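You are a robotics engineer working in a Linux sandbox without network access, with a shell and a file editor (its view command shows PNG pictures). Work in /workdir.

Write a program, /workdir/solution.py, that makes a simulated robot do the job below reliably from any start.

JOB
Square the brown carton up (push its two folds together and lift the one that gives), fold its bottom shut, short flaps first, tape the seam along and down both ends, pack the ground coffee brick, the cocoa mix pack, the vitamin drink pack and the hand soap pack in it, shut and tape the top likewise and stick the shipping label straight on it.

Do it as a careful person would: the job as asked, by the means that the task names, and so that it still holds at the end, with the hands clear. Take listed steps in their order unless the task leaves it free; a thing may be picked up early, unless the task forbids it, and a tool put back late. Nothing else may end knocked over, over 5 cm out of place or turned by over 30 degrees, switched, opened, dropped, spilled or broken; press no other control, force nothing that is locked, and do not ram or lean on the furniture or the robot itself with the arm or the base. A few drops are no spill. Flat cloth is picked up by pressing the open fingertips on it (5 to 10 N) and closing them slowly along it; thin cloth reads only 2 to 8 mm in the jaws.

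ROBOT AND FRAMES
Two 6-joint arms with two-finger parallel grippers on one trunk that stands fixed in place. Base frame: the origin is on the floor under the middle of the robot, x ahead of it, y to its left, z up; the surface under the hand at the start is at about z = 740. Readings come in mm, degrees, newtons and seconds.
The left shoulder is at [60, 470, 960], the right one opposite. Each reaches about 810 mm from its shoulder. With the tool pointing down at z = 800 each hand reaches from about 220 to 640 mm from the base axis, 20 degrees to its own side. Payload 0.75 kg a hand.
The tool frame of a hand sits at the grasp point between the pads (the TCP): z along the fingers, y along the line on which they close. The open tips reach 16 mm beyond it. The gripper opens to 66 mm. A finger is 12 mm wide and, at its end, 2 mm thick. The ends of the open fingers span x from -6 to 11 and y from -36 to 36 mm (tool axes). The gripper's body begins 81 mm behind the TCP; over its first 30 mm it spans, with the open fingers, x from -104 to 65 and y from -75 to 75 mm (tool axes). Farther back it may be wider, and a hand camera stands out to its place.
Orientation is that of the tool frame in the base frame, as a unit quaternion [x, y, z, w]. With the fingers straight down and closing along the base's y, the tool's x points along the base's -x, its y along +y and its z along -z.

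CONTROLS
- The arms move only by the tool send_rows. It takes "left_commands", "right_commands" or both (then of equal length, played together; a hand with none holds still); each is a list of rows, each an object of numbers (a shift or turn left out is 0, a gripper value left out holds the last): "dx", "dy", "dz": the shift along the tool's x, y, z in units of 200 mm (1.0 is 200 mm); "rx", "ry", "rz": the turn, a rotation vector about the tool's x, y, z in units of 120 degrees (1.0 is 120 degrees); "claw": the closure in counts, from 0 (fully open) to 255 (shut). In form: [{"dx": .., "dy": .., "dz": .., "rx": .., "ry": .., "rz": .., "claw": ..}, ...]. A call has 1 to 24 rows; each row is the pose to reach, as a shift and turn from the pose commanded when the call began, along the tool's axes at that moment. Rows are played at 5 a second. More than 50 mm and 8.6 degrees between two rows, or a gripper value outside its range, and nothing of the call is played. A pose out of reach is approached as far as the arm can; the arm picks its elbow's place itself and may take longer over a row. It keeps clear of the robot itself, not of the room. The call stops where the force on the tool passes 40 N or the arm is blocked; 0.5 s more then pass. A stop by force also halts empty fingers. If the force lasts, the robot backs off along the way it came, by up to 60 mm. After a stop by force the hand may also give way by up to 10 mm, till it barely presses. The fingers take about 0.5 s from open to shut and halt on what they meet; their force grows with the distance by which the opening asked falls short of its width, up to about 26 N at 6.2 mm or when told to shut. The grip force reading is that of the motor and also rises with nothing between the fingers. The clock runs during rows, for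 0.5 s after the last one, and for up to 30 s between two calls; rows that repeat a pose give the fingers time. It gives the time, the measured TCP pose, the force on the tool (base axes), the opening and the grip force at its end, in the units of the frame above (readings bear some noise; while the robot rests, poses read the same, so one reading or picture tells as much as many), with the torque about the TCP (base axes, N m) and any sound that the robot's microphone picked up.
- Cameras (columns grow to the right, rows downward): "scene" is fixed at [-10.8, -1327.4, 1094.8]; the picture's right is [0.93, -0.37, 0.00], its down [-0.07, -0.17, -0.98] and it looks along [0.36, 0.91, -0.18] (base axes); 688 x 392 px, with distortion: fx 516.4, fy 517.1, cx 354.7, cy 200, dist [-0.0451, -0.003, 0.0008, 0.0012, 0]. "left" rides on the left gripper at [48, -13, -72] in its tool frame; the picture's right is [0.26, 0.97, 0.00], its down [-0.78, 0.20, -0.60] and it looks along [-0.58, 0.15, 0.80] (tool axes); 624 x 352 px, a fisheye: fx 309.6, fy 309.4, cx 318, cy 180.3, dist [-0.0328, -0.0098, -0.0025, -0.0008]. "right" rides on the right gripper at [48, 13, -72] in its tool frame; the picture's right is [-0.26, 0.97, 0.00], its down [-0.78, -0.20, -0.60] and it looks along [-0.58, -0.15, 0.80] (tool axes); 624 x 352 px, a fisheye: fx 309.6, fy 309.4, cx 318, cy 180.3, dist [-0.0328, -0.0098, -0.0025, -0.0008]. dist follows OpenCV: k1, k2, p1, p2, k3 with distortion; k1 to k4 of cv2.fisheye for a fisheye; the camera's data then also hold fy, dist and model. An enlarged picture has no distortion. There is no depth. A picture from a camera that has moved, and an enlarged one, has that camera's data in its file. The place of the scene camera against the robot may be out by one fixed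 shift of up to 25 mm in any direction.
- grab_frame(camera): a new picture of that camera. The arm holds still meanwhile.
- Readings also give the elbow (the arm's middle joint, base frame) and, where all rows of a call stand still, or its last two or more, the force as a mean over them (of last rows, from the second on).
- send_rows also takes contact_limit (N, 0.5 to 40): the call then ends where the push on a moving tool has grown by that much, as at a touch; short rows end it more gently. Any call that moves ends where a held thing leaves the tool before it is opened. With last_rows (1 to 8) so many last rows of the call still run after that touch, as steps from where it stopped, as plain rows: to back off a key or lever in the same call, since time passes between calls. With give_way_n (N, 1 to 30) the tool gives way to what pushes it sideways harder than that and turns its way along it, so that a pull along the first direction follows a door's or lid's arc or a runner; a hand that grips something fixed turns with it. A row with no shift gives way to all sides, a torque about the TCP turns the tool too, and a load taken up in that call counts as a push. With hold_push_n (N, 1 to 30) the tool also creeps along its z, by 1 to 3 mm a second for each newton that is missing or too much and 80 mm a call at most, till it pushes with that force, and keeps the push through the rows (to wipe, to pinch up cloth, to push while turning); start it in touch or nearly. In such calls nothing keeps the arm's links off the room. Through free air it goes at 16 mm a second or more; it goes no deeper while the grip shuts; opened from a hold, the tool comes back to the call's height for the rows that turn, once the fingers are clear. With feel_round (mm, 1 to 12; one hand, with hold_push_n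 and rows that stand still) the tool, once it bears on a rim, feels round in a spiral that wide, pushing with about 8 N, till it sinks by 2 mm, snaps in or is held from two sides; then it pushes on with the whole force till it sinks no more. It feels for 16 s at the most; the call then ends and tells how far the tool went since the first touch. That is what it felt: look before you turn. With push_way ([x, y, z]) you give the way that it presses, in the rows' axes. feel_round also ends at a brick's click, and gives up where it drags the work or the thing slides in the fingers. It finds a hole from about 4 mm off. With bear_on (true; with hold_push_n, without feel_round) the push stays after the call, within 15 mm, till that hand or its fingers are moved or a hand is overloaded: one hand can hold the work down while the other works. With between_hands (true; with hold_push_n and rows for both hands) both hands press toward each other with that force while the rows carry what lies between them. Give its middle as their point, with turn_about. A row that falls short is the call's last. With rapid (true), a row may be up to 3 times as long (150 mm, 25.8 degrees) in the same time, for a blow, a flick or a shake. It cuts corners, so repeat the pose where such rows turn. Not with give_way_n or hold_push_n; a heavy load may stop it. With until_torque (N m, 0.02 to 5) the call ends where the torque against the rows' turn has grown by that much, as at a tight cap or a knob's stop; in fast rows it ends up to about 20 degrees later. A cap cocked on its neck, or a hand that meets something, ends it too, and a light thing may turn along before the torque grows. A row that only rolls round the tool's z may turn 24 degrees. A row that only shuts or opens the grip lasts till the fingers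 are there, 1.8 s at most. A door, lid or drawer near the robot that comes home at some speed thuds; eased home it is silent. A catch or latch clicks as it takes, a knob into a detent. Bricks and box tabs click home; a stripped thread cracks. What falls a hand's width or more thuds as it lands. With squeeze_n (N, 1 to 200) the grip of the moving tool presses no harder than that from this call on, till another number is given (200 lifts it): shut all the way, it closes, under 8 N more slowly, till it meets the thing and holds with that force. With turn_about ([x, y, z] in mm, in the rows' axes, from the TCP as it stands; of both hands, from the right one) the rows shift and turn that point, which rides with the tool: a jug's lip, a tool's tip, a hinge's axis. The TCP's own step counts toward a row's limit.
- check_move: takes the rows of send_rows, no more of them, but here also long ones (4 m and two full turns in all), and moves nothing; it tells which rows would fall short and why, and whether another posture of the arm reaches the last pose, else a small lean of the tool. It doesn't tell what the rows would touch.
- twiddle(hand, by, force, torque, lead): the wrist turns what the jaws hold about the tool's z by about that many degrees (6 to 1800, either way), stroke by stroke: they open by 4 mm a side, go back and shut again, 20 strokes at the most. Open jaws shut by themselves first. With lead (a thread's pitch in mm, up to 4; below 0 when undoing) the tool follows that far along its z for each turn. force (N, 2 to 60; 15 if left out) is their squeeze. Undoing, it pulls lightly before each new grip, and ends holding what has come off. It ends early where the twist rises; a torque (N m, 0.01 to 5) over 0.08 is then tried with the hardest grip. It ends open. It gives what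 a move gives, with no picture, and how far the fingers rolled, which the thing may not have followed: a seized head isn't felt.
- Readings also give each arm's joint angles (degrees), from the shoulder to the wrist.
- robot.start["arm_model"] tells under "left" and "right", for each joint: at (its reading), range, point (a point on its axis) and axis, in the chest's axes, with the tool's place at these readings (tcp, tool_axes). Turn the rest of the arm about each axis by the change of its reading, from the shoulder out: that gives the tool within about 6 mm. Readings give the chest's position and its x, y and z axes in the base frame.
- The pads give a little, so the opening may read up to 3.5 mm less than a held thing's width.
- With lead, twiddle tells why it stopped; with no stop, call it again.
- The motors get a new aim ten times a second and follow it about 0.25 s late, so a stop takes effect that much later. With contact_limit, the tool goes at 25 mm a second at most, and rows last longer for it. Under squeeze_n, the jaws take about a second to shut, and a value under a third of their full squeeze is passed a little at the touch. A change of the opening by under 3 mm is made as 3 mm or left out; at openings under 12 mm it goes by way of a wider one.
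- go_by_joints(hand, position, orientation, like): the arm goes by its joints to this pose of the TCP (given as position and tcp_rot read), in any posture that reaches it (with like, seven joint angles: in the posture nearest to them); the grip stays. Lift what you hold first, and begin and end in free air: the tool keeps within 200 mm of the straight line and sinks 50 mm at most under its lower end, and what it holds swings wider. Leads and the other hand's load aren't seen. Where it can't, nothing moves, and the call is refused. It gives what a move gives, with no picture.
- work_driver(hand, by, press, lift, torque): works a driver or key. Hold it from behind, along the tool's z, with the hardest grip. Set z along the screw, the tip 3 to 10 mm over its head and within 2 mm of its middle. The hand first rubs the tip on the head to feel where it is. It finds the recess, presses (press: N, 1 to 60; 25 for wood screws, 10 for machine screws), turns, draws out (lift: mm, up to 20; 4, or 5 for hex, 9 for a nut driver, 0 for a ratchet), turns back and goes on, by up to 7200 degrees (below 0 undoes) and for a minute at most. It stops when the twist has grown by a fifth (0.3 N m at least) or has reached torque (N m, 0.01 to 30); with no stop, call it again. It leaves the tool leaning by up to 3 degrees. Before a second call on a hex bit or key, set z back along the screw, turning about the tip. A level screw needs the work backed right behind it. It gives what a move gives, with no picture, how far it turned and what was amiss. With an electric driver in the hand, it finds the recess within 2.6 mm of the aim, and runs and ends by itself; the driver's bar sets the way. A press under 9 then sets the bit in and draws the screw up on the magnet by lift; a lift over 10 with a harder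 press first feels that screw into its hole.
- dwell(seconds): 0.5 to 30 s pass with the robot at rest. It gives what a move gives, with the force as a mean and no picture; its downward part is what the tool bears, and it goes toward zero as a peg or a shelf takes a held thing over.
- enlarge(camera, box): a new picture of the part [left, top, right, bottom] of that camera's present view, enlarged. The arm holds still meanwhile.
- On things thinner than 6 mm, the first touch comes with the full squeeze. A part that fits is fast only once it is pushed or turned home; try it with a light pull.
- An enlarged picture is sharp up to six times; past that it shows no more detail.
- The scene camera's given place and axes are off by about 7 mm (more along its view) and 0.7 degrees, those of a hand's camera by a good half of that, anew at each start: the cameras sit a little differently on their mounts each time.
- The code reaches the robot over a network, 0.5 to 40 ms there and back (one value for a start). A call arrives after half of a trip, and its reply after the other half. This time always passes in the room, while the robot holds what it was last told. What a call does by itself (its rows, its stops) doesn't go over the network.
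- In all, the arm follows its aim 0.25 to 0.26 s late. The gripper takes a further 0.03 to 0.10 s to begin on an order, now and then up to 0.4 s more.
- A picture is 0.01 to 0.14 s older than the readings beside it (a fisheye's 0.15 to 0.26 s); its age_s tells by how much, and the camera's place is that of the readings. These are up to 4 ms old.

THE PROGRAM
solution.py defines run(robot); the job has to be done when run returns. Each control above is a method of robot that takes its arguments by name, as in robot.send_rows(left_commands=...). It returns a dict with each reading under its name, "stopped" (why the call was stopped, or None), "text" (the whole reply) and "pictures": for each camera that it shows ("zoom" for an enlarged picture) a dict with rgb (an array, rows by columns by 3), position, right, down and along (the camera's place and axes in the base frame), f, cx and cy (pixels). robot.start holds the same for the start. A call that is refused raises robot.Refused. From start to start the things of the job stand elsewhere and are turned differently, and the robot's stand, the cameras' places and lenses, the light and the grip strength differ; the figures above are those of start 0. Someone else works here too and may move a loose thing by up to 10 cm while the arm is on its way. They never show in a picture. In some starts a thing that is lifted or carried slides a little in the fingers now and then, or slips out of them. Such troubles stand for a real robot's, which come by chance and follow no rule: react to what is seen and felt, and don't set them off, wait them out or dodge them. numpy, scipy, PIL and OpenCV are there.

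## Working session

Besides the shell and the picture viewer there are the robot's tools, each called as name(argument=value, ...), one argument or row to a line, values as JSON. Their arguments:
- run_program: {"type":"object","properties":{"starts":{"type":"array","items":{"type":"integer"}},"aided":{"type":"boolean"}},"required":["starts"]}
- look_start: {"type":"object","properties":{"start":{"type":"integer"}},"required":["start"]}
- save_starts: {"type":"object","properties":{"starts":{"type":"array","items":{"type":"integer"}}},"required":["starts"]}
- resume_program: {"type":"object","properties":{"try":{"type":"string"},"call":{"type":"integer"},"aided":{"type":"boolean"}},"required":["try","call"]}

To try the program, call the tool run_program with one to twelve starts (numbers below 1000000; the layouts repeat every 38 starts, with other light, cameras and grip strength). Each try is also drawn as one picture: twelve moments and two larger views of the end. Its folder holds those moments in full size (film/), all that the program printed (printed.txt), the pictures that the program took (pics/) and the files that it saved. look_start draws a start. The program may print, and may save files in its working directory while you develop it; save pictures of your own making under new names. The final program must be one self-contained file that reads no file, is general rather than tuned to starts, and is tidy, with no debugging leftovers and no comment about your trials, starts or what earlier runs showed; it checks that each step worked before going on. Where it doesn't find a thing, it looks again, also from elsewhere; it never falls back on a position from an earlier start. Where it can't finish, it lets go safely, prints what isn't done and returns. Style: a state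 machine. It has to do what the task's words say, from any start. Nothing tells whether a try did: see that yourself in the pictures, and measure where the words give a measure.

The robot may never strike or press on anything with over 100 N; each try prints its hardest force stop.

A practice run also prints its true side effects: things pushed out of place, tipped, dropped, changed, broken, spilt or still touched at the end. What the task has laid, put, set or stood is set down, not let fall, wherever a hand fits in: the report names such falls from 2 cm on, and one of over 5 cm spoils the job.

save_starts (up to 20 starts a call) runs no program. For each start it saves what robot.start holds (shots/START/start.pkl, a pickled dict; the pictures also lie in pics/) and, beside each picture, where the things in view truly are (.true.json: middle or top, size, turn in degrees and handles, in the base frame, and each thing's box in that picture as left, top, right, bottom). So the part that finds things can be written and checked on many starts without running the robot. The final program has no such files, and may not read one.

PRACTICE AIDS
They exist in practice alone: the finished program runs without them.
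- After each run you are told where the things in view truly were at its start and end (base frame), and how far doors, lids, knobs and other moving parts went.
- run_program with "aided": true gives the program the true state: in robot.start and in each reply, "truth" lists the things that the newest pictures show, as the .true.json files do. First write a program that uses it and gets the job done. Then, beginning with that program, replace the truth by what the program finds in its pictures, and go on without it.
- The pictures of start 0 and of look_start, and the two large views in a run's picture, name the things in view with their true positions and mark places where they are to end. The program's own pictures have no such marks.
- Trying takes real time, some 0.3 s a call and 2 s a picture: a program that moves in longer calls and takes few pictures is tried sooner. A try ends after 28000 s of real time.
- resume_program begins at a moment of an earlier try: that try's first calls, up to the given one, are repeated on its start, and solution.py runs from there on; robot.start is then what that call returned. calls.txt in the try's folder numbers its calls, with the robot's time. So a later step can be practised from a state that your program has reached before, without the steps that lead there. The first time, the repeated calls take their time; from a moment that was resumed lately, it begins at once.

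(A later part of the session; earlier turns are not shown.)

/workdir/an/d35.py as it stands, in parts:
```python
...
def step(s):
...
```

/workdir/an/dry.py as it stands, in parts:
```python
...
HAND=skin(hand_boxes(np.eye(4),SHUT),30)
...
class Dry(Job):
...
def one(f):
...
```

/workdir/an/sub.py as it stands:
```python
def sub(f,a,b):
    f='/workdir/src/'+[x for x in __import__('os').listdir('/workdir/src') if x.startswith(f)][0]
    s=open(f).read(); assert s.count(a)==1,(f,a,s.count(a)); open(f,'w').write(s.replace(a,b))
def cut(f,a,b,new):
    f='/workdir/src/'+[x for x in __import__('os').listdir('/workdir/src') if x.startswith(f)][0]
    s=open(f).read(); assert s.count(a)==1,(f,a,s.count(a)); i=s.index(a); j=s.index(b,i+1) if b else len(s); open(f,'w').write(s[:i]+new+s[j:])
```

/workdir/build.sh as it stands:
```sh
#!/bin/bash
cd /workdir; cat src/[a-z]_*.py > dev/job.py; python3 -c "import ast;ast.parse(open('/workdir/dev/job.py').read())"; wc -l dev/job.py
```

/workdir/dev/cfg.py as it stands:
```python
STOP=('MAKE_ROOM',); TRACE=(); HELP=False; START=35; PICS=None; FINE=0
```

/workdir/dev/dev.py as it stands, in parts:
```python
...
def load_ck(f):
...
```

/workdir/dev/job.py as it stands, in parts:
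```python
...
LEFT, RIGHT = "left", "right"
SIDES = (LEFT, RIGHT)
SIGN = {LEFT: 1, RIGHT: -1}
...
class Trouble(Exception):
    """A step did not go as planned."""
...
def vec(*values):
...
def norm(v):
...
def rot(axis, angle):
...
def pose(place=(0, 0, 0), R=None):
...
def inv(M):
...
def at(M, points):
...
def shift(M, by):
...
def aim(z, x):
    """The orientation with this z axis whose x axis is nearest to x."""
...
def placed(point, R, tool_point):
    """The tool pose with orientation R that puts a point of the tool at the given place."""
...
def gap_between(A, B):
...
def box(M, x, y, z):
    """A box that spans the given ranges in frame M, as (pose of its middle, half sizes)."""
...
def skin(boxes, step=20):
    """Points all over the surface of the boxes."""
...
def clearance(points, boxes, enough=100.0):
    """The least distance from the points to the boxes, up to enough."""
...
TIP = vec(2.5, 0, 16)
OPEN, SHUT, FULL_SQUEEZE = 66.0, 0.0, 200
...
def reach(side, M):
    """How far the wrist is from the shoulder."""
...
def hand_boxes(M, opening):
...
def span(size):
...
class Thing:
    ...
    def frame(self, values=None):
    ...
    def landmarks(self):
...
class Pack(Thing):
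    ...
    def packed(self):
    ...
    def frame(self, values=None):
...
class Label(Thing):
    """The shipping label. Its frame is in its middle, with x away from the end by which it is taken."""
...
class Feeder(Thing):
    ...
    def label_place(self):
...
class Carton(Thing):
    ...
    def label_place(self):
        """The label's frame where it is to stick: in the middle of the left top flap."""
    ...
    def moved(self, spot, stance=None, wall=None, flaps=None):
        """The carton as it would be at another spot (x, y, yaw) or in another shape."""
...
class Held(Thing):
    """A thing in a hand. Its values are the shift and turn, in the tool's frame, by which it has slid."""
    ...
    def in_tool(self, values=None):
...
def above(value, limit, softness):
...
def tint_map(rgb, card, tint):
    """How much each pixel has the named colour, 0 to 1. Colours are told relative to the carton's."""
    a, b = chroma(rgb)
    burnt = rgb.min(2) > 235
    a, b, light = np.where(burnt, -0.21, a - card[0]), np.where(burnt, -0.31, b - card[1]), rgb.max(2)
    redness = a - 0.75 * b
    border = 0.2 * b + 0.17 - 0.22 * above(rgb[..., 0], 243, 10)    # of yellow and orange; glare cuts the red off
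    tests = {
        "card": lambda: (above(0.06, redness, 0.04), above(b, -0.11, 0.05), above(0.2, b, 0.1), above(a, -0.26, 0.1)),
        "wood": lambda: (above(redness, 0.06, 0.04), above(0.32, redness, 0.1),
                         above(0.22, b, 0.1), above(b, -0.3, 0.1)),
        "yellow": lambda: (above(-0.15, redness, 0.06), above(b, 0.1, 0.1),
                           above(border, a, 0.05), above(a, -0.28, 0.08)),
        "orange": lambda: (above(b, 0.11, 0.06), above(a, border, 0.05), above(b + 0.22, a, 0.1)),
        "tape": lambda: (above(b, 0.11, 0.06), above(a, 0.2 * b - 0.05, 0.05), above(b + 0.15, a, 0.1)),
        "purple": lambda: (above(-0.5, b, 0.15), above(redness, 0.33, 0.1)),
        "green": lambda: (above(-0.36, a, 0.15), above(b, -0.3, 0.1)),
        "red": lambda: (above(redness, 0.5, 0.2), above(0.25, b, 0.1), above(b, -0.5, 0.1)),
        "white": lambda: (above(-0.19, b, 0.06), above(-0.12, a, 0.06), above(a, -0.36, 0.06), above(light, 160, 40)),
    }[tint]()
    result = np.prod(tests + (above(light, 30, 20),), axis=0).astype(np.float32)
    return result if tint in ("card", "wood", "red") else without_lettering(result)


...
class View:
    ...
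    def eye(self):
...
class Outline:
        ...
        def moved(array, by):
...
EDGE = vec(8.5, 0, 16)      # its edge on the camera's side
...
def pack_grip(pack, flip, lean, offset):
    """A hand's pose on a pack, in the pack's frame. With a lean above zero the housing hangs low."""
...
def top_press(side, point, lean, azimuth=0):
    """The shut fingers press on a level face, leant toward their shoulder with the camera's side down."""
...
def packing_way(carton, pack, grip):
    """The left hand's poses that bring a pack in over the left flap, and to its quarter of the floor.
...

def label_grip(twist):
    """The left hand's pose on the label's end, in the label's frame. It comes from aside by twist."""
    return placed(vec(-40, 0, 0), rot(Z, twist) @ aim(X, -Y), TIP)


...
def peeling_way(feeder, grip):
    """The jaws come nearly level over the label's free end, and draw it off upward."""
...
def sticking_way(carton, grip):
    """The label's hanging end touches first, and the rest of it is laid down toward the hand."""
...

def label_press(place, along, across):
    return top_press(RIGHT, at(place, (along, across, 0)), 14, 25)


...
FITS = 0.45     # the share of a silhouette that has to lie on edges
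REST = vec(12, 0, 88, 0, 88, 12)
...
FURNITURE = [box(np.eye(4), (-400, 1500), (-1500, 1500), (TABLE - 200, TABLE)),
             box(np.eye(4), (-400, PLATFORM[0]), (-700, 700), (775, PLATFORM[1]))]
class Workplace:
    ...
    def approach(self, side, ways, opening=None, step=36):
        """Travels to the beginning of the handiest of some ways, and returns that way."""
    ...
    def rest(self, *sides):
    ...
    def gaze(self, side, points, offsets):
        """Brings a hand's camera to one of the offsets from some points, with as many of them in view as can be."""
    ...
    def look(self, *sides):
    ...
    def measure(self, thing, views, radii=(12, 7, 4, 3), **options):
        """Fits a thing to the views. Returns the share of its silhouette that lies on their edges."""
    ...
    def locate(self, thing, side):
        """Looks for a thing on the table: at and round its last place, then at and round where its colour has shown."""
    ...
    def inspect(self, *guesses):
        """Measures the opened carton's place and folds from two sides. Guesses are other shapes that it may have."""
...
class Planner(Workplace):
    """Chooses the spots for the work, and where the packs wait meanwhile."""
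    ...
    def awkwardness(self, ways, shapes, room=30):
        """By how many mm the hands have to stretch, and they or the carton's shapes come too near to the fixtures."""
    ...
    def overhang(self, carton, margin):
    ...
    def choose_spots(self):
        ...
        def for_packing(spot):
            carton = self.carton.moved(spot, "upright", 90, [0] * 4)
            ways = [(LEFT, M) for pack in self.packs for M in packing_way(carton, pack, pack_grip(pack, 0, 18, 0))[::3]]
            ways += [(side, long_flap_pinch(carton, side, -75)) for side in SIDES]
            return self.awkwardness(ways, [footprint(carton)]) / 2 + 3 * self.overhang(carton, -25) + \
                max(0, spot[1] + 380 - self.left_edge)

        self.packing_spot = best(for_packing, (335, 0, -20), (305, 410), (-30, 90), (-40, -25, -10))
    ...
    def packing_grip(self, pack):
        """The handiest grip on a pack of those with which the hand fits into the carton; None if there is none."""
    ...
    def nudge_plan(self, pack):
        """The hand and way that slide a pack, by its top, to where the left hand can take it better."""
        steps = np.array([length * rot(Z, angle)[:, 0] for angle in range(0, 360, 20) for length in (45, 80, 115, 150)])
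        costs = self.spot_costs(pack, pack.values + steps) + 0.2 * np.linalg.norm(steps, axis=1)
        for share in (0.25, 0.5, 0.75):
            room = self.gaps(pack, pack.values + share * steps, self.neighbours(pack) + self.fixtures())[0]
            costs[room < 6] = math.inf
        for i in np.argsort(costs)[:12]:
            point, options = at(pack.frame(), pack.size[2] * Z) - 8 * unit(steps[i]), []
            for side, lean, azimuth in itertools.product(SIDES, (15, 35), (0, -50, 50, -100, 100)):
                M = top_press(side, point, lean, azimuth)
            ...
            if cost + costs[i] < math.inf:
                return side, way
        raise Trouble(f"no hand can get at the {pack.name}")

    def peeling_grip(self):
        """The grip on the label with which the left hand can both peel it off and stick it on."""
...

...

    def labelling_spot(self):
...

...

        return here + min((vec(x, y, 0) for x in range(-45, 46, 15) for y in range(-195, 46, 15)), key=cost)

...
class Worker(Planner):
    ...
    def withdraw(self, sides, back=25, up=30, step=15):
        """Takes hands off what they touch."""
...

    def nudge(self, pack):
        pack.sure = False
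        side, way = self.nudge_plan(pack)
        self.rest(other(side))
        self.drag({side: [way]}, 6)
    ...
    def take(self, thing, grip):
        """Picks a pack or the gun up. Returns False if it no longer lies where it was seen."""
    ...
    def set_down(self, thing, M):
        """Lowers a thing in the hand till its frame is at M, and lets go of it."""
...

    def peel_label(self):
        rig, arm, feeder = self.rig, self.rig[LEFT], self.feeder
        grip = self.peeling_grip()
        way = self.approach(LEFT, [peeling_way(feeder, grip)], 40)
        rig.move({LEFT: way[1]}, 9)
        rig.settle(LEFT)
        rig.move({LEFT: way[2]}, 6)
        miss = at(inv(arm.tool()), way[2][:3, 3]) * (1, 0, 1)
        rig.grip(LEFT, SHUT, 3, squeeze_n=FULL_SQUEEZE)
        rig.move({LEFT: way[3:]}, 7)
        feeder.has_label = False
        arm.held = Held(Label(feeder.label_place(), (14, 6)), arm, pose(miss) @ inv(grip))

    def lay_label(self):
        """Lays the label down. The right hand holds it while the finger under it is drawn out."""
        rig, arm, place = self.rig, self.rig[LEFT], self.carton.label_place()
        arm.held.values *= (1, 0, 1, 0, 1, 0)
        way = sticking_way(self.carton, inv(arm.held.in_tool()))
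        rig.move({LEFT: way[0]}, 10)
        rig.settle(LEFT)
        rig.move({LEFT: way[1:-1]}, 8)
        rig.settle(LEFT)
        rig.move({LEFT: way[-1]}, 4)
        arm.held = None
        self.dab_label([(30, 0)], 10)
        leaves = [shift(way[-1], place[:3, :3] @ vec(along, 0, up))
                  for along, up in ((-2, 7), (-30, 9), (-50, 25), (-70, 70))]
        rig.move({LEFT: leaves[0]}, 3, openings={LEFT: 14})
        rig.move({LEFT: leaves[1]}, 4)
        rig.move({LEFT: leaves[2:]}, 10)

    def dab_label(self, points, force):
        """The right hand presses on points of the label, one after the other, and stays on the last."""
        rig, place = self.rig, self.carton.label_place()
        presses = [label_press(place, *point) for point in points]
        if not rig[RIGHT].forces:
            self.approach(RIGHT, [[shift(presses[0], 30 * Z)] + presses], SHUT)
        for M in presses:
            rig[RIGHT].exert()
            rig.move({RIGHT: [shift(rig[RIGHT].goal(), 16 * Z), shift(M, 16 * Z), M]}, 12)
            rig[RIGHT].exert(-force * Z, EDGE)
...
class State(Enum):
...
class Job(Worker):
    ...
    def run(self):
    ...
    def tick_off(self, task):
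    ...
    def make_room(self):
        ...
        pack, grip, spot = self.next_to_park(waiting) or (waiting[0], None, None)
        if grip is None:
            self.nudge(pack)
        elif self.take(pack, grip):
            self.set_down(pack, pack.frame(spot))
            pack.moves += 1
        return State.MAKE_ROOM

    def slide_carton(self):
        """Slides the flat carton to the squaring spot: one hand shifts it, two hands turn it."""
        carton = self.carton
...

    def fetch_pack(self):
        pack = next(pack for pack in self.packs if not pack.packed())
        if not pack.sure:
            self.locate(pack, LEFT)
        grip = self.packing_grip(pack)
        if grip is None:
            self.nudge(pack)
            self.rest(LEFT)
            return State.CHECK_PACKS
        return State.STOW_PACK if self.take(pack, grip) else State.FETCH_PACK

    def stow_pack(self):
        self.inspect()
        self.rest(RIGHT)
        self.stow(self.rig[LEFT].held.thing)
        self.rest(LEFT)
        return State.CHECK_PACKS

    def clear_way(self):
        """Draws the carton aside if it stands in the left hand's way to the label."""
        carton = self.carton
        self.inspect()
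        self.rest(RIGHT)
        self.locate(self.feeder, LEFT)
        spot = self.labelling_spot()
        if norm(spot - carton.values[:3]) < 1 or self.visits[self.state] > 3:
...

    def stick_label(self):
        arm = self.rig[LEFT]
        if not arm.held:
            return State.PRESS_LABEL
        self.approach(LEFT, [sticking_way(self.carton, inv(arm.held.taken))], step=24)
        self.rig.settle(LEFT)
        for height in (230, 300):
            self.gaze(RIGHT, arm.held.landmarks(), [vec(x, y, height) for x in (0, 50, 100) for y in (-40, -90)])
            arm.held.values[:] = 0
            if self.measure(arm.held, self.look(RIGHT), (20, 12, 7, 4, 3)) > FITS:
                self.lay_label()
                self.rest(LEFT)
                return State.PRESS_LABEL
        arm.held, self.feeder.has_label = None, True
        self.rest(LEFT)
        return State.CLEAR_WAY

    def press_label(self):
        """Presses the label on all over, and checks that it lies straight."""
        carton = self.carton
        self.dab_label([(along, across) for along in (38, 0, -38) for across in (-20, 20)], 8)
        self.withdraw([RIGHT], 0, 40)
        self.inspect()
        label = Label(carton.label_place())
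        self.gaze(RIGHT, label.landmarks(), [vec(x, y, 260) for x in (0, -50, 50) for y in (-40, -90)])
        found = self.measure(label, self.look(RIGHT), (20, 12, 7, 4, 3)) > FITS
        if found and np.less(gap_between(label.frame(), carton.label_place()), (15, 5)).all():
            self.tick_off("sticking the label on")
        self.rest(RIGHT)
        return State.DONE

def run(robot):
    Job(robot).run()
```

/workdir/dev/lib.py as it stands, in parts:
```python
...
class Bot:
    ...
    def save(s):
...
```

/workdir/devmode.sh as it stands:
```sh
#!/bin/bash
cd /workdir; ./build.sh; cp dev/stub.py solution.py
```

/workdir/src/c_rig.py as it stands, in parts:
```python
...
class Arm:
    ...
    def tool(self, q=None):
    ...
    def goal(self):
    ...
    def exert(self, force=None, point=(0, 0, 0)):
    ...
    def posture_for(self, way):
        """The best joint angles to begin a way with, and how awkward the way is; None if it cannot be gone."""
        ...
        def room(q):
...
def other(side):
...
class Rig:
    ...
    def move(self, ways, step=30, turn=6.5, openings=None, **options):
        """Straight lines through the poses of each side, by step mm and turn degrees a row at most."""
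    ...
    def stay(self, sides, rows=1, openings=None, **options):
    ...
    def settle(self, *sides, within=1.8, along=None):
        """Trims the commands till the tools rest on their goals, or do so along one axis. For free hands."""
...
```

```bash
cd /workdir && python3 - <<'E'
import sys; sys.path.insert(0,'an')
from sub import *
sub('d','''    border = 0.2 * b + 0.17 - 0.22 * above(rgb[..., 0], 243, 10)    # of yellow and orange; glare cuts the red off
''','''    cut_off = above(rgb[..., 0], 243, 10)       # under glare, there is more red than the picture tells
    border = 0.2 * b + 0.17 - 0.22 * cut_off    # of yellow and orange
''')
sub('d','above(redness, 0.5, 0.2), above(0.25','above(redness, 0.5 - 0.18 * cut_off, 0.2), above(0.25')

sub('e','''def label_grip(twist):
    """The left hand's pose on the label's end, in the label's frame. It comes from aside by twist."""
    return placed(vec(-40, 0, 0), rot(Z, twist) @ aim(X, -Y), TIP)
''','''def label_grip(side, twist):
    """A hand's pose on the label's end, in the label's frame. It comes from its own side by twist."""
    return placed(vec(-40, 0, 0), rot(Z, -SIGN[side] * twist) @ aim(X, -SIGN[side] * Y), TIP)
''')
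sub('e','''def label_press(place, along, across):
    return top_press(RIGHT, at(place, (along, across, 0)), 14, 25)''','''def label_press(side, place, along, across):
    return top_press(side, at(place, (along, across, 0)), 14, -25 * SIGN[side])''')
cut('g','    def peeling_grip(self):',None,'''    def peeling_plan(self):
        """The hand and grip that can both peel the label off and stick it on; the left hand if it reaches."""
        def cost(side, twist):
            grip = label_grip(side, twist)
            ways = peeling_way(self.feeder, grip), sticking_way(self.carton, grip)
            return sum((self.rig[side].posture_for(way) or [1e4])[0] for way in ways) + 3 * abs(twist) + \\
                5e3 * (side == RIGHT)

        side, twist = min(itertools.product(SIDES, (0, 12, 24, 36, -12)), key=lambda option: cost(*option))
        return side, label_grip(side, twist)

    def labelling_spot(self):
        """The nearest spot for the shut carton at which it is out of the hand's way to the label."""
        here, (side, grip) = self.carton.values[:3], self.peeling_plan()
        hand = np.concatenate([at(M, skin(hand_boxes(np.eye(4), 40), 25)) for M in peeling_way(self.feeder, grip)[:3]])

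        def cost(step):
            carton = self.carton.moved(here + step)
            walls = box(carton.frame(), span(228), span(158), (0, 106))
            ways = [(side, M) for M in sticking_way(carton, grip)[::4]]
            ways += [(other(side), label_press(other(side), carton.label_place(), 30, 0))]
            return self.awkwardness(ways, [walls], 20) + 3 * self.overhang(carton, -25) + \\
                6 * (22 - clearance(hand, [walls], 22)) + 0.1 * norm(step) + 25 * step.any()

        return here + min((vec(x, y, 0) for x in range(-45, 46, 15) for y in range(-195, 121, 15)), key=cost)
''')
cut('h','    def peel_label(self):',None,'''    def peel_label(self):
        rig, feeder, (side, grip) = self.rig, self.feeder, self.peeling_plan()
        self.rest(other(side))
        way = self.approach(side, [peeling_way(feeder, grip)], 40)
        rig.move({side: way[1]}, 9)
        rig.settle(side)
        rig.move({side: way[2]}, 6)
        miss = at(inv(rig[side].tool()), way[2][:3, 3]) * (1, 0, 1)
        rig.grip(side, SHUT, 3, squeeze_n=FULL_SQUEEZE)
        rig.move({side: way[3:]}, 7)
        feeder.has_label = False
        rig[side].held = Held(Label(feeder.label_place(), (14, 6)), rig[side], pose(miss) @ inv(grip))

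    def measure_held_label(self, side):
        """Looks how the label sits in a hand: over the carton, then beside it. Returns whether it is there."""
        held, seer = self.rig[side].held, other(side)
        way = sticking_way(self.carton, inv(held.taken))
        for aside, heights, across in ((0, (230, 300), (40, 90)), (130, (200, 130), (120, 190, 260))):
            with contextlib.suppress(NoWay):
                self.approach(side, [[shift(M, aside * SIGN[side] * Y) for M in way]], step=24)
                self.rig.settle(side)
                for height in heights:
                    offsets = [vec(x, SIGN[seer] * y, height) for x in (0, 50, 100) for y in across]
                    self.gaze(seer, held.landmarks(), offsets)
                    held.values[:] = 0
                    if self.measure(held, self.look(seer), (20, 12, 7, 4, 3)) > FITS:
                        return True
        return False

    def lay_label(self, side):
        """Lays the label down. The other hand holds it while the finger under it is drawn out."""
        rig, arm, place = self.rig, self.rig[side], self.carton.label_place()
        arm.held.values *= (1, 0, 1, 0, 1, 0)
        way = sticking_way(self.carton, inv(arm.held.in_tool()))
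        if gap_between(arm.goal(), way[0])[0] > 50:
            self.rest(other(side))
            self.approach(side, [way], step=24)
        rig.move({side: way[0]}, 10)
        rig.settle(side)
        rig.move({side: way[1:-1]}, 8)
        rig.settle(side)
        rig.move({side: way[-1]}, 4)
        arm.held = None
        self.dab_label(other(side), [(30, 0)], 10)
        leaves = [shift(way[-1], place[:3, :3] @ vec(along, 0, up))
                  for along, up in ((-2, 7), (-30, 9), (-50, 25), (-70, 70))]
        rig.move({side: leaves[0]}, 3, openings={side: 14})
        rig.move({side: leaves[1]}, 4)
        rig.move({side: leaves[2:]}, 10)
        self.withdraw([other(side)], 0, 30)

    def dab_label(self, side, points, force):
        """A hand presses on points of the label, one after the other, and stays on the last."""
        rig = self.rig
        presses = [label_press(side, self.carton.label_place(), *point) for point in points]
        self.approach(side, [[shift(presses[0], 30 * Z)] + presses], SHUT)
        for M in presses:
            rig[side].exert()
            rig.move({side: [shift(rig[side].goal(), 16 * Z), shift(M, 16 * Z), M]}, 12)
            rig[side].exert(-force * Z, EDGE)
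            rig.stay([side], 2)
''')
sub('i','''in the left hand's way to the label."""
        carton = self.carton
        self.inspect()
        self.rest(RIGHT)
        self.locate(self.feeder, LEFT)
''','''in the hand's way to the label."""
        carton = self.carton
        self.inspect()
        self.rest(RIGHT)
        self.locate(self.feeder, self.peeling_plan()[0])
''')
cut('i','    def stick_label(self):','def run(robot):','''    def stick_label(self):
        for side in SIDES:
            if self.rig[side].held:
                if not self.measure_held_label(side):
                    self.rig[side].held, self.feeder.has_label = None, True
                    self.rest(*SIDES)
                    return State.CLEAR_WAY
                self.lay_label(side)
        self.rest(LEFT)
        return State.PRESS_LABEL

    def press_label(self):
        """Presses the label on all over, and checks that it lies straight."""
        carton = self.carton
        self.dab_label(RIGHT, [(along, across) for along in (38, 0, -38) for across in (-20, 20)], 8)
        self.withdraw([RIGHT], 0, 40)
        self.inspect()
        for height, across in ((260, (-40, -90)), (190, (-150, -200))):
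            label = Label(carton.label_place())
            self.gaze(RIGHT, label.landmarks(), [vec(x, y, height) for x in (0, -50, 50) for y in across])
            found = self.measure(label, self.look(RIGHT), (20, 12, 7, 4, 3)) > FITS
            if found and np.less(gap_between(label.frame(), carton.label_place()), (15, 5)).all():
                self.tick_off("sticking the label on")
                break
        self.rest(RIGHT)
        return State.DONE


''')
E
./build.sh; grep -n "def travel" -A62 src/c_rig.py; grep -n "class Held" -A50 src/*.py | cut -d- -f3- ; grep -n "^SIGN" src/*.py
```

```text
3042 dev/job.py
302:    def travel(self, side, q, obstacles, opening=None, step=36):
303-        route = self[side].route(q, obstacles + self[other(side)].boxes(), opening)
304-        self.swing({side: route}, step, None if opening is None else {side: opening})
305-
306-    def stay(self, sides, rows=1, openings=None, **options):
307-        self.play({side: [self[side].goal_q] * rows for side in sides}, openings, **options)
308-
309-    def grip(self, side, opening, rows=2, **options):
310-        self.stay([side], rows, {side: opening}, **options)
311-
312-    def settle(self, *sides, within=1.8, along=None):
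313-        """Trims the commands till the tools rest on their goals, or do so along one axis. For free hands."""
314-        weights = vec(1, 1, 1, 150, 150, 150)
315-        for _ in range(3 if along is None else 7):
316-            off = []
317-            for side in sides:
318-                arm = self[side]
319-                now, goal = arm.tool(), arm.goal()
320-                length, turn = gap_between(now, goal)
321-                miss = np.r_[-arm.lag(), np.radians(turn_vector(goal[:3, :3] @ now[:3, :3].T))]
322-                if along is not None:
323-                    length, turn, miss = abs(miss[:3] @ along), 0, np.r_[along * (miss[:3] @ along), 0, 0, 0]
324-                if length > within or turn > within / 1.5:
325-                    J = jacobian(side, arm.goal_q) * weights[:, None]
326-                    change = np.degrees(np.linalg.solve(J.T @ J + 30**2 * np.eye(6), J.T @ (miss * weights)))
327-                    arm.trim = np.clip(arm.trim + 0.8 * change, -4, 4)
328-                    off.append(side)
329-            if not off:
330-                return
331-            self.stay(off)
332-
333-    def picture(self, side):
334-        return self.call("grab_frame", camera=side)["pictures"][side]
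src/b_things.py:256:class Held(Thing):
    """A thing in a hand. Its values are the shift and turn, in the tool's frame, by which it has slid."""

    def __init__(self, thing, arm, taken):
        super().__init__(*np.zeros(6))
        self.thing, self.arm, self.taken, self.name, self.tint = thing, arm, taken, thing.name, thing.tint

    def in_tool(self, values=None):
        values = self.values if values is None else values
        return pose(values[:3], turn_matrix(values[3:])) @ self.taken

    def frame(self, values=None):
        return self.arm.tool() @ self.in_tool(values)

    def hand_for(self, M):
        """The tool pose that brings the thing's frame to M."""
        return M @ inv(self.in_tool())

    def parts(self, values):
        M = self.frame(values) @ inv(self.thing.frame())
        return [p._replace(place=M @ p.place) for p in self.thing.parts(self.thing.values)]

    def swept_boxes(self):
        """Its boxes as it is held, and as it may come to hang."""
        return self.boxes() + self.boxes(np.r_[self.values[:4], self.thing.pivot, self.values[5]])

    def doubt(self):
        return vec(8, 2, 8, 3, 10, 3)

    def release(self):
        """The thing stays where it is now."""
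        self.thing.values[:3] = *self.frame()[:2, 3], yaw_of(self.frame())
        self.arm.held = None
src/a_geometry.py:21:SIGN = {LEFT: 1, RIGHT: -1}
```

```bash
cd /workdir && python3 - <<'E'
import sys; sys.path.insert(0,'an')
from sub import *
sub('g','for y in range(-195, 121, 15)','for y in range(-195, 46, 15)')
cut('i','    def fetch_pack(self):','    def stow_pack(self):','''    def fetch_pack(self):
        """Takes up the next pack. One that no hand can get at waits till the others have made room."""
        for pack in self.packs:
            if pack.packed():
                continue
            if not pack.sure:
                self.locate(pack, LEFT)
            grip = self.packing_grip(pack)
            if grip is not None:
                return State.STOW_PACK if self.take(pack, grip) else State.FETCH_PACK
            if plan := self.nudge_plan(pack):
                self.nudge(pack, *plan)
                self.rest(LEFT)
                return State.CHECK_PACKS
        raise Trouble("no hand can get at the packs that are left")

''')
sub('i','''        if grip is None:
            self.nudge(pack)
        elif self.take(pack, grip):
            self.set_down(pack, pack.frame(spot))
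            pack.moves += 1
''','''        if grip is None:
            plan = self.nudge_plan(pack)
            if not plan:
                raise Trouble(f"no hand can get at the {pack.name}")
            self.nudge(pack, *plan)
        elif self.take(pack, grip):
            self.set_down(pack, pack.frame(spot))
            pack.moves += 1
''')
sub('h','''    def nudge(self, pack):
        pack.sure = False
        side, way = self.nudge_plan(pack)
''','''    def nudge(self, pack, side, way):
        pack.sure = False
''')
sub('g','''to where the left hand can take it better."""''','''to where the left hand can take it better; or None."""''')
sub('g','''                return side, way
        raise Trouble(f"no hand can get at the {pack.name}")''','''                return side, way
        return None''')
E
./build.sh; cat > an/pk.py <<'E'
import sys; sys.path.insert(0,'/workdir/an'); sys.path.insert(0,'/workdir/dev')
from dry import *
F={}
for f in sorted(glob.glob('runs/09[1-9]*/ck/*MAKE_ROOM*')+glob.glob('runs/1*/ck/*MAKE_ROOM*')+glob.glob('runs/090_start13/ck/*MAKE_ROOM*')):
    F.setdefault(int(f.split('/')[1].split('start')[1]),f)
for k,f in sorted(F.items()):
    j,T=dev.load_ck(f); print(k,j.near_edge,j.left_edge,i_(j.packing_spot),i_(j.feeder.values),end=' | ')
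j,T=dev.load_ck(F[35]); print()
for x in (365,380):
  for yaw in (-10,-25):
    for y in (-15,0,15,30,60):
        c=j.carton.moved((x,y,yaw),'upright',90,[0]*4)
        R=np.array([[reach(LEFT,M) for M in packing_way(c,p,pack_grip(p,0,15,-4))] for p in j.packs])
        print(x,y,yaw,R.max(0).round(),[bool(j.rig[LEFT].posture_for(packing_way(c,p,pack_grip(p,0,15,-4)))) for p in j.packs],round(j.overhang(c,-25)))
E
python3 an/pk.py; grep -n "def posture_for" -A28 src/c_rig.py
```

```text
3049 dev/job.py
0 220.0 328.0 [345,45,-20] [535,5,0] | 1 232.0 452.0 [345,-30,-20] [535,86,-13] | 2 184.0 276.0 [345,30,-20] [536,-40,-6] | 3 232.0 396.0 [335,30,-10] [544,49,0] | 4 180.0 372.0 [345,0,-20] [541,38,6] | 5 284.0 500.0 [405,45,-20] [640,141,18] | 6 236.0 320.0 [345,0,-20] [592,-39,-32] | 7 288.0 480.0 [405,45,-20] [654,111,-13] | 8 232.0 436.0 [345,0,-20] [578,80,-2] | 9 184.0 532.0 [350,60,-25] [551,177,18] | 10 240.0 336.0 [350,30,-10] [564,-16,4] | 11 232.0 452.0 [335,45,-10] [524,90,-1] | 12 284.0 480.0 [380,75,-10] [597,150,0] | 13 236.0 420.0 [345,0,-20] [600,90,-20] | 14 248.0 528.0 [350,60,-10] [579,183,-11] | 15 284.0 444.0 [395,75,-10] [655,92,-23] | 16 240.0 528.0 [350,45,-10] [544,172,-18] | 17 232.0 456.0 [350,60,-25] [606,64,34] | 18 240.0 460.0 [350,60,-10] [549,106,0] | 19 284.0 504.0 [380,75,-10] [595,146,-1] | 20 228.0 436.0 [335,45,-10] [558,107,13] | 21 232.0 420.0 [350,45,-10] [585,-42,8] | 22 236.0 328.0 [335,30,-10] [546,16,7] | 23 236.0 348.0 [335,30,-10] [547,0,0] | 24 236.0 448.0 [350,60,-25] [596,102,-23] | 25 228.0 428.0 [350,45,-10] [562,55,-5] | 26 292.0 560.0 [395,75,-10] [597,201,0] | 27 240.0 528.0 [350,60,-10] [587,191,-4] | 35 272.0 276.0 [380,60,-10] [648,-134,-2] | 40 180.0 280.0 [335,30,-10] [535,-39,-6] | 41 232.0 400.0 [335,30,-10] [544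,48,-1] | 42 180.0 376.0 [335,30,-10] [540,38,6] | 43 284.0 496.0 [395,75,-10] [641,141,18] | 44 232.0 324.0 [335,30,-10] [590,-37,-32] | 45 288.0 476.0 [395,75,-10] [655,110,-13] | 46 232.0 436.0 [350,45,-10] [578,80,-2] | 47 184.0 532.0 [350,60,-25] [550,178,18] | 48 236.0 316.0 [335,30,-10] [565,-15,4] | 49 232.0 440.0 [335,45,-10] [524,91,0] | 50 284.0 500.0 [380,75,-10] [596,149,0] | 51 232.0 420.0 [350,45,-10] [599,90,-20] | 52 244.0 520.0 [350,60,-10] [579,182,-11] | 53 284.0 420.0 [380,60,-10] [656,92,-22] | 54 236.0 532.0 [350,60,-25] [545,172,-18] | 55 232.0 452.0 [350,60,-25] [606,64,35] | 56 240.0 460.0 [350,60,-10] [549,106,0] | 57 284.0 500.0 [380,75,-10] [594,144,-1] | 76 224.0 328.0 [335,30,-10] [535,5,1] | 77 232.0 448.0 [335,60,-10] [534,85,-13] | 78 180.0 272.0 [335,30,-10] [535,-40,-6] | 79 232.0 400.0 [335,30,-10] [544,47,0] | 80 180.0 384.0 [335,30,-10] [540,38,6] | 81 284.0 480.0 [395,75,-10] [641,141,18] | 82 232.0 328.0 [335,30,-10] [591,-37,-32] | 83 288.0 480.0 [395,75,-10] [654,111,-13] | 84 232.0 440.0 [350,60,-25] [578,79,-2] | 85 184.0 532.0 [350,60,-25] [550,177,18] | 86 240.0 340.0 [350,30,-10] [564,-16,4] | 87 232.0 452.0 [335,45,-10] [525,92,0] | 88 284.0 500.0 [380,75,-10] [597,148,0] | 89 236.0 420.0 [350,45,-10] [600,89,-20] | 90 244.0 524.0 [350,60,-10] [577,181,-11] | 91 284.0 420.0 [380,60,-10] [656,91,-23] | 92 236.0 528.0 [350,60,-25] [544,172,-18] | 93 232.0 448.0 [350,60,-25] [606,64,35] | 94 236.0 456.0 [335,45,-10] [548,106,0] | 95 284.0 500.0 [380,75,-10] [594,145,-1] | 114 224.0 328.0 [335,30,-10] [536,5,0] | 115 228.0 440.0 [335,60,-10] [534,87,-13] | 116 180.0 276.0 [335,30,-10] [535,-40,-6] | 117 232.0 400.0 [335,30,-10] [544,48,-1] | 118 180.0 376.0 [335,30,-10] [541,37,6] | 119 284.0 504.0 [395,75,-10] [640,140,18] |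 120 232.0 332.0 [335,30,-10] [591,-36,-32] | 121 288.0 480.0 [395,75,-10] [655,111,-13] | 122 232.0 440.0 [350,60,-25] [578,80,-2] | 123 184.0 528.0 [350,60,-25] [550,177,18] | 124 236.0 340.0 [335,30,-10] [563,-16,4] | 126 284.0 500.0 [380,75,-10] [596,150,0] | 131 232.0 448.0 [350,60,-25] [606,63,34] | 135 228.0 420.0 [350,45,-10] [583,-41,8] | 
365 -15 -10 [603. 609. 605. 602.] [True, False, True, True] 8
365 0 -10 [591. 596. 592. 589.] [True, True, True, True] 8
365 15 -10 [580. 584. 579. 576.] [True, True, True, True] 8
365 30 -10 [568. 571. 566. 564.] [True, True, True, True] 8
365 60 -10 [546. 547. 541. 539.] [True, True, True, True] 8
365 -15 -25 [606. 604. 599. 597.] [True, False, True, True] 19
365 0 -25 [594. 591. 586. 584.] [True, True, True, True] 19
365 15 -25 [583. 579. 573. 571.] [True, True, True, True] 19
365 30 -25 [571. 566. 560. 558.] [True, True, True, True] 19
365 60 -25 [549. 542. 535. 533.] [True, True, True, True] 19
380 -15 -10 [611. 616. 612. 610.] [True, False, False, True] 0
380 0 -10 [599. 604. 600. 597.] [True, False, True, True] 0
380 15 -10 [588. 592. 587. 584.] [True, True, True, True] 0
380 30 -10 [576. 579. 574. 572.] [True, True, True, True] 0
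380 60 -10 [554. 555. 550. 547.] [True, True, True, True] 0
380 -15 -25 [614. 612. 606. 604.] [True, False, True, True] 4
380 0 -25 [602. 599. 594. 591.] [True, True, True, True] 4
380 15 -25 [591. 587. 581. 579.] [True, True, True, True] 4
380 30 -25 [580. 574. 568. 566.] [True, True, True, True] 4
380 60 -25 [557. 550. 544. 541.] [True, True, True, True] 4
111:    def posture_for(self, way):
112-        """The best joint angles to begin a way with, and how awkward the way is; None if it cannot be gone."""
113-        poses, options = dense(way), []
114-        for q in self.postures(way[0]):
115-            try:
116-                track = np.array([q] + self.follow(poses, q))
117-            except NoWay:
118-                continue
119-            strains = (15 - min(joint_margin(q) for q in track), np.abs(np.diff(track, axis=0)).max() - 20,
120-                       max(reach(self.side, M) for M in poses) - 550, 16 - np.abs(track[:, 4]).min())
121-            options.append((np.abs(q - self.goal_q).sum() / 4 + np.maximum(strains, 0) @ (10, 3, 2, 6), q))
122-        return min(options, key=lambda option: option[0], default=None)
123-
124-    def body(self, opening=None):
125-        """The boxes of the hand and of what it carries, in the tool's frame."""
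126-        carried = [(inv(self.tool()) @ place, half) for place, half in self.held.swept_boxes()] if self.held else []
127-        return hand_boxes(np.eye(4), self.opening if opening is None else opening) + carried
128-
129-    def forearm(self, q):
130-        return links(self.side, q + self.errors[:6])[1][2:4] + self.errors[6:9]
131-
132-    def own_boxes(self):
133-        return hand_boxes(self.tool(), self.opening) + [rod(*self.forearm(self.q), 38)]
134-
135-    def boxes(self):
136-        return self.own_boxes() + (self.held.boxes() if self.held else [])
137-
138-    def route(self, goal, obstacles, opening=None):
139-        """Postures that lead to the goal with room to spare; only near its ends may a route pass closer."""
```

```bash
cd /workdir && cat > an/d35.py <<'E'
import sys; sys.path.insert(0,'/workdir/an'); sys.path.insert(0,'/workdir/dev')
from dry import *
f=glob.glob('runs/144_start35/ck/*MAKE_ROOM*')[0]
_step=Dry.step
def step(s):
    if s.state.name in ('FETCH_PACK','CLEAR_WAY'): print(s.state.name,i_(s.carton.values[:3]),[i_(p.values) for p in s.packs if not p.packed()])
    return _step(s)
Dry.step=step
def go(spot):
    def cs(s):
        Planner.choose_spots(s)
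        if spot: s.packing_spot=vec(*spot)
    Dry.choose_spots=cs
    return one(f)
for r in Pool(2).imap(go,eval(sys.argv[1])): print(r,flush=True)
E
nproc; time python3 an/d35.py "[(365,15,-10),(365,0,-10)]"
```

```text
2
144_start35 cpu58 t1307 sq[365,-125,-90] cl[375,-65,-18] pk[365,15,-10] room6 slide2 pack4 way4 MAKE_ROOM.l:r585 FETCH_PACK.l:r576 STOW_PACK.l:r603m2 RECOVER.l:r596m2 CLEAR_WAY.r:r587 FETCH_LABEL.r:c4 STICK_LABEL.r:c3
       slide 0 0
       refit [0. 0.]
    FETCH_PACK [365,15,-10] ['[637,225,180]', '[397,225,180]', '[517,225,180]', '[592,120,120]']
    FETCH_PACK [365,15,-10] ['[397,225,180]', '[517,225,180]', '[592,120,120]']
    FETCH_PACK [365,15,-10] ['[517,225,180]', '[592,120,120]']
    STOW_PACK: the left arm meets a joint's limit at [394.  35. 799.]
    FETCH_PACK [365,15,-10] ['[592,120,120]']
    CLEAR_WAY [375,-65,-18] []
    CLEAR_WAY [375,-20,-18] []
    CLEAR_WAY [375,25,-18] []
    CLEAR_WAY [390,40,-18] []
    PRESS_LABEL: the right arm cannot reach [372. 112. 863.]
    Not done: sticking the label on
144_start35 cpu43 t902 sq[365,-125,-90] cl[375,-65,-18] pk[365,0,-10] room6 slide2 pack7 way0 MAKE_ROOM.l:r585 STOW_PACK.l:r598
       slide 0 0
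       refit [0. 0.]
    FETCH_PACK [365,0,-10] ['[637,225,180]', '[397,225,180]', '[517,225,180]', '[547,150,0]']
    FETCH_PACK [365,0,-10] ['[397,225,180]', '[517,225,180]', '[547,150,0]']
    FETCH_PACK [365,0,-10] ['[517,225,180]', '[547,150,0]']
    STOW_PACK: the left arm cannot reach [394.  24. 787.]
    FETCH_PACK [365,0,-10] ['[517,225,-180]', '[547,150,0]']
    Not done: packing the vitamin drink pack, packing the hand soap pack, taping the top, sticking the label on
real	1m7.182s
user	1m57.496s
sys	0m0.095s
```

```bash
cd /workdir && cat > an/lb35.py <<'E'
import sys; sys.path.insert(0,'/workdir/an'); sys.path.insert(0,'/workdir/dev')
from dry import *
f=glob.glob('runs/144_start35/ck/*MAKE_ROOM*')[0]
j,T=dev.load_ck(f); j.feeder.values=vec(660,-139,-2)
for k in SIDES: j.rig[k].goal_q=REST.copy()
for tw in (0,12,24,36,48):
    g=label_grip(RIGHT,tw); pw=peeling_way(j.feeder,g)
    hand=np.concatenate([at(M,skin(hand_boxes(np.eye(4),40),25)) for M in pw[:3]])
    p=j.rig[RIGHT].posture_for(pw); o=f'{tw} peel {p and round(p[0])} '
    for x,y in ((375,-65),(375,-20),(360,-20),(375,10),(375,40)):
        c=j.carton.moved((x,y,-18),'upright',90,[90]*4); w=box(c.frame(),span(228),span(158),(0,106)); sw=sticking_way(c,g)
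        q=j.rig[RIGHT].posture_for(sw)
        o+=f"| {x},{y}: cl {clearance(hand,[w],60):.0f} st {q and round(q[0])} fx {min(clearance(at(M,HAND),FURNITURE[1:],50) for M in sw):.0f} Lp {reach(LEFT,label_press(LEFT,c.label_place(),38,-20)):.0f} Rp {reach(RIGHT,label_press(RIGHT,c.label_place(),38,20)):.0f} "
    print(o)
E
python3 an/lb35.py; (python3 an/d35.py "[(365,30,-10),(380,30,-10)]")
```

```text
0 peel 84 | 375,-65: cl -43 st 92 fx 15 Lp 606 Rp 551 | 375,-20: cl -23 st 204 fx 15 Lp 570 Rp 586 | 360,-20: cl -17 st 189 fx 0 Lp 561 Rp 577 | 375,10: cl -9 st None fx 15 Lp 546 Rp 610 | 375,40: cl 2 st None fx 15 Lp 524 Rp 634 
12 peel 81 | 375,-65: cl -35 st 89 fx 16 Lp 606 Rp 551 | 375,-20: cl -14 st 95 fx 16 Lp 570 Rp 586 | 360,-20: cl -7 st 94 fx 1 Lp 561 Rp 577 | 375,10: cl -2 st 133 fx 16 Lp 546 Rp 610 | 375,40: cl 22 st 272 fx 16 Lp 524 Rp 634 
24 peel 78 | 375,-65: cl -19 st 93 fx 17 Lp 606 Rp 551 | 375,-20: cl -9 st 92 fx 17 Lp 570 Rp 586 | 360,-20: cl -1 st 92 fx 2 Lp 561 Rp 577 | 375,10: cl 17 st 96 fx 17 Lp 546 Rp 610 | 375,40: cl 41 st 100 fx 17 Lp 524 Rp 634 
36 peel 78 | 375,-65: cl -14 st 91 fx 16 Lp 606 Rp 551 | 375,-20: cl 12 st 90 fx 16 Lp 570 Rp 586 | 360,-20: cl 14 st 91 fx 1 Lp 561 Rp 577 | 375,10: cl 30 st 89 fx 16 Lp 546 Rp 610 | 375,40: cl 59 st 91 fx 16 Lp 524 Rp 634 
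48 peel 86 | 375,-65: cl -6 st 88 fx 21 Lp 606 Rp 551 | 375,-20: cl 23 st 87 fx 21 Lp 570 Rp 586 | 360,-20: cl 34 st 89 fx 6 Lp 561 Rp 577 | 375,10: cl 50 st 87 fx 21 Lp 546 Rp 610 | 375,40: cl 60 st 86 fx 21 Lp 524 Rp 634 
144_start35 cpu58 t1307 sq[365,-125,-90] cl[375,-65,-18] pk[365,30,-10] room6 slide2 pack4 way4 MAKE_ROOM.l:r577 STOW_PACK.l:r591 CLEAR_WAY.r:r587 FETCH_LABEL.r:c4 STICK_LABEL.r:c3
       slide 0 0
       refit [0. 0.]
    FETCH_PACK [365,30,-10] ['[637,225,180]', '[397,225,180]', '[517,225,180]', '[592,135,120]']
    FETCH_PACK [365,30,-10] ['[397,225,180]', '[517,225,180]', '[592,135,120]']
    FETCH_PACK [365,30,-10] ['[517,225,180]', '[592,135,120]']
    FETCH_PACK [365,30,-10] ['[592,135,120]']
    CLEAR_WAY [375,-65,-18] []
    CLEAR_WAY [375,-20,-18] []
    CLEAR_WAY [375,25,-18] []
    CLEAR_WAY [390,40,-18] []
    PRESS_LABEL: the right arm cannot reach [372. 112. 863.]
    Not done: sticking the label on
144_start35 cpu58 t1307 sq[365,-125,-90] cl[375,-65,-18] pk[380,30,-10] room6 slide2 pack4 way4 MAKE_ROOM.l:r578 FETCH_PACK.l:r582 STOW_PACK.l:r584 CLEAR_WAY.r:r587 FETCH_LABEL.r:c4 STICK_LABEL.r:c3
       slide 0 0
       refit [0. 0.]
    FETCH_PACK [380,30,-10] ['[637,225,180]', '[397,225,180]', '[517,225,180]', '[607,135,120]']
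    FETCH_PACK [380,30,-10] ['[397,225,180]', '[517,225,180]', '[607,135,120]']
    FETCH_PACK [380,30,-10] ['[517,225,180]', '[607,135,120]']
    FETCH_PACK [380,30,-10] ['[607,135,120]']
    CLEAR_WAY [375,-65,-18] []
    CLEAR_WAY [375,-20,-18] []
    CLEAR_WAY [375,25,-18] []
    CLEAR_WAY [390,40,-18] []
    PRESS_LABEL: the right arm cannot reach [372. 112. 863.]
    Not done: sticking the label on
```

```bash
cd /workdir && python3 - <<'E'
import sys; sys.path.insert(0,'an')
from sub import *
cut('g','    def peeling_plan(self):','    def labelling_spot(self):','''    def peeling_plan(self):
        """The hand and grip that can both peel the label off and stick it on; the left hand if it reaches.

        The right hand comes from well aside, to pass the carton.
        """
        def cost(side, twist):
            grip = label_grip(side, twist)
            ways = peeling_way(self.feeder, grip), sticking_way(self.carton, grip)
            effort = sum((self.rig[side].posture_for(way) or [1e4])[0] for way in ways)
            return effort + (3 * abs(twist) if side == LEFT else 5e3 - 3 * twist)

        options = [(LEFT, twist) for twist in (0, 12, 24, 36, -12)] + [(RIGHT, twist) for twist in (42, 24)]
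        side, twist = min(options, key=lambda option: cost(*option))
        return side, label_grip(side, twist)

''')
sub('g','''                max(0, spot[1] + 380 - self.left_edge)
''','''                np.interp(self.left_edge - spot[1], (140, 240, 380), (1600, 140, 0))
''')
sub('i','''        carton = self.carton
        self.dab_label(RIGHT, [(along, across) for along in (38, 0, -38) for across in (-20, 20)], 8)
        self.withdraw([RIGHT], 0, 40)
''','''        carton, side = self.carton, other(self.peeling_plan()[0])
        self.rest(other(side))
        self.dab_label(side, [(along, across) for along in (38, 0, -38) for across in (-20, 20)], 8)
        self.withdraw([side], 0, 40)
        self.rest(LEFT)
''')
sub('i','''                self.lay_label(side)
        self.rest(LEFT)
''','''                self.lay_label(side)
''')
E
./build.sh; cat > an/sp.py <<'E'
import sys; sys.path.insert(0,'/workdir/an'); sys.path.insert(0,'/workdir/dev')
from dry import *
for k in (35,78,116,40):
    f=sorted(glob.glob(f'runs/1*_start{k}/ck/*MAKE_ROOM*'))[-1]
    j,T=dev.load_ck(f); old=j.packing_spot; j.choose_spots(); print(k,old,j.packing_spot,flush=True)
E
python3 an/sp.py & python3 an/d35.py "[None]"; wait
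```

```text
3054 dev/job.py
35 [380.  60. -10.] [365.  30. -10.]
78 [335.  30. -10.] [335.  30. -10.]
116 [335.  30. -10.] [335.  30. -10.]
40 [335.  30. -10.] [335.  30. -10.]
144_start35 cpu55 t1307 sq[365,-125,-90] cl[375,-65,-18] pk[365,30,-10] room6 slide2 pack4 way3 MAKE_ROOM.l:r577 STOW_PACK.l:r591 FETCH_LABEL.r:c2
       slide 0 0
       refit [0. 0.]
    FETCH_PACK [365,30,-10] ['[637,225,180]', '[397,225,180]', '[517,225,180]', '[592,135,120]']
    FETCH_PACK [365,30,-10] ['[397,225,180]', '[517,225,180]', '[592,135,120]']
    FETCH_PACK [365,30,-10] ['[517,225,180]', '[592,135,120]']
    FETCH_PACK [365,30,-10] ['[592,135,120]']
    CLEAR_WAY [375,-65,-18] []
    CLEAR_WAY [390,-20,-18] []
    CLEAR_WAY [390,10,-18] []
```

```bash
cd /workdir && sed -i 's/\[(RIGHT, twist) for twist in (42, 24)\]/[(RIGHT, twist) for twist in (36, 24)]/' src/g_plan.py && echo "STOP=(); TRACE=('FETCH_LABEL','STICK_LABEL'); HELP=False; START=35; PICS=None; FINE=0" > dev/cfg.py && ./devmode.sh && python3 - <<'E'
import sys,glob,importlib.util,numpy as np
from PIL import Image
def ld(p,n):
    s=importlib.util.spec_from_file_location(n,p); m=importlib.util.module_from_spec(s); s.loader.exec_module(m); return m
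o=ld('old/final_1820.py','o'); n=ld('dev/job.py','n'); R=[]
for d in ('131','29','32','34','136'):
    for f in glob.glob(f'runs/143_start{d}/pics/*_right.png')[::2]:
        a=np.array(Image.open(f).convert('RGB')).astype(np.float32); A,B=o.tint_map(a,(.22,.35),'red'),n.tint_map(a,(.22,.35),'red')
        R.append((((B>.5)&(A<=.5)).sum(),f,a,A,B))
R.sort(key=lambda r:-r[0]); P=R[:6]+[r for r in R if 'start131' not in r[1]][:3]+[r for r in R if (r[3]>.5).sum()<30][:3]
im=Image.new('RGB',(3*500,4*282))
for i,(c,f,a,A,B) in enumerate(P):
    a=a.copy(); a[A>.5]=(0,0,255); a[(B>.5)&(A<=.5)]=(0,255,0); print(c,f); im.paste(Image.fromarray(a.astype(np.uint8)).resize((500,282)),((i%3)*500,(i//3)*282))
im.save('pics/red.png')
E
```

```text
3054 dev/job.py
4091 runs/143_start131/pics/866_right.png
3941 runs/143_start131/pics/441_right.png
3377 runs/143_start32/pics/863_right.png
3115 runs/143_start131/pics/880_right.png
2801 runs/143_start131/pics/048_right.png
2694 runs/143_start131/pics/549_right.png
3377 runs/143_start32/pics/863_right.png
1836 runs/143_start32/pics/866_right.png
1326 runs/143_start32/pics/012_right.png
1 runs/143_start131/pics/705_right.png
0 runs/143_start131/pics/373_right.png
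0 runs/143_start131/pics/359_right.png
```

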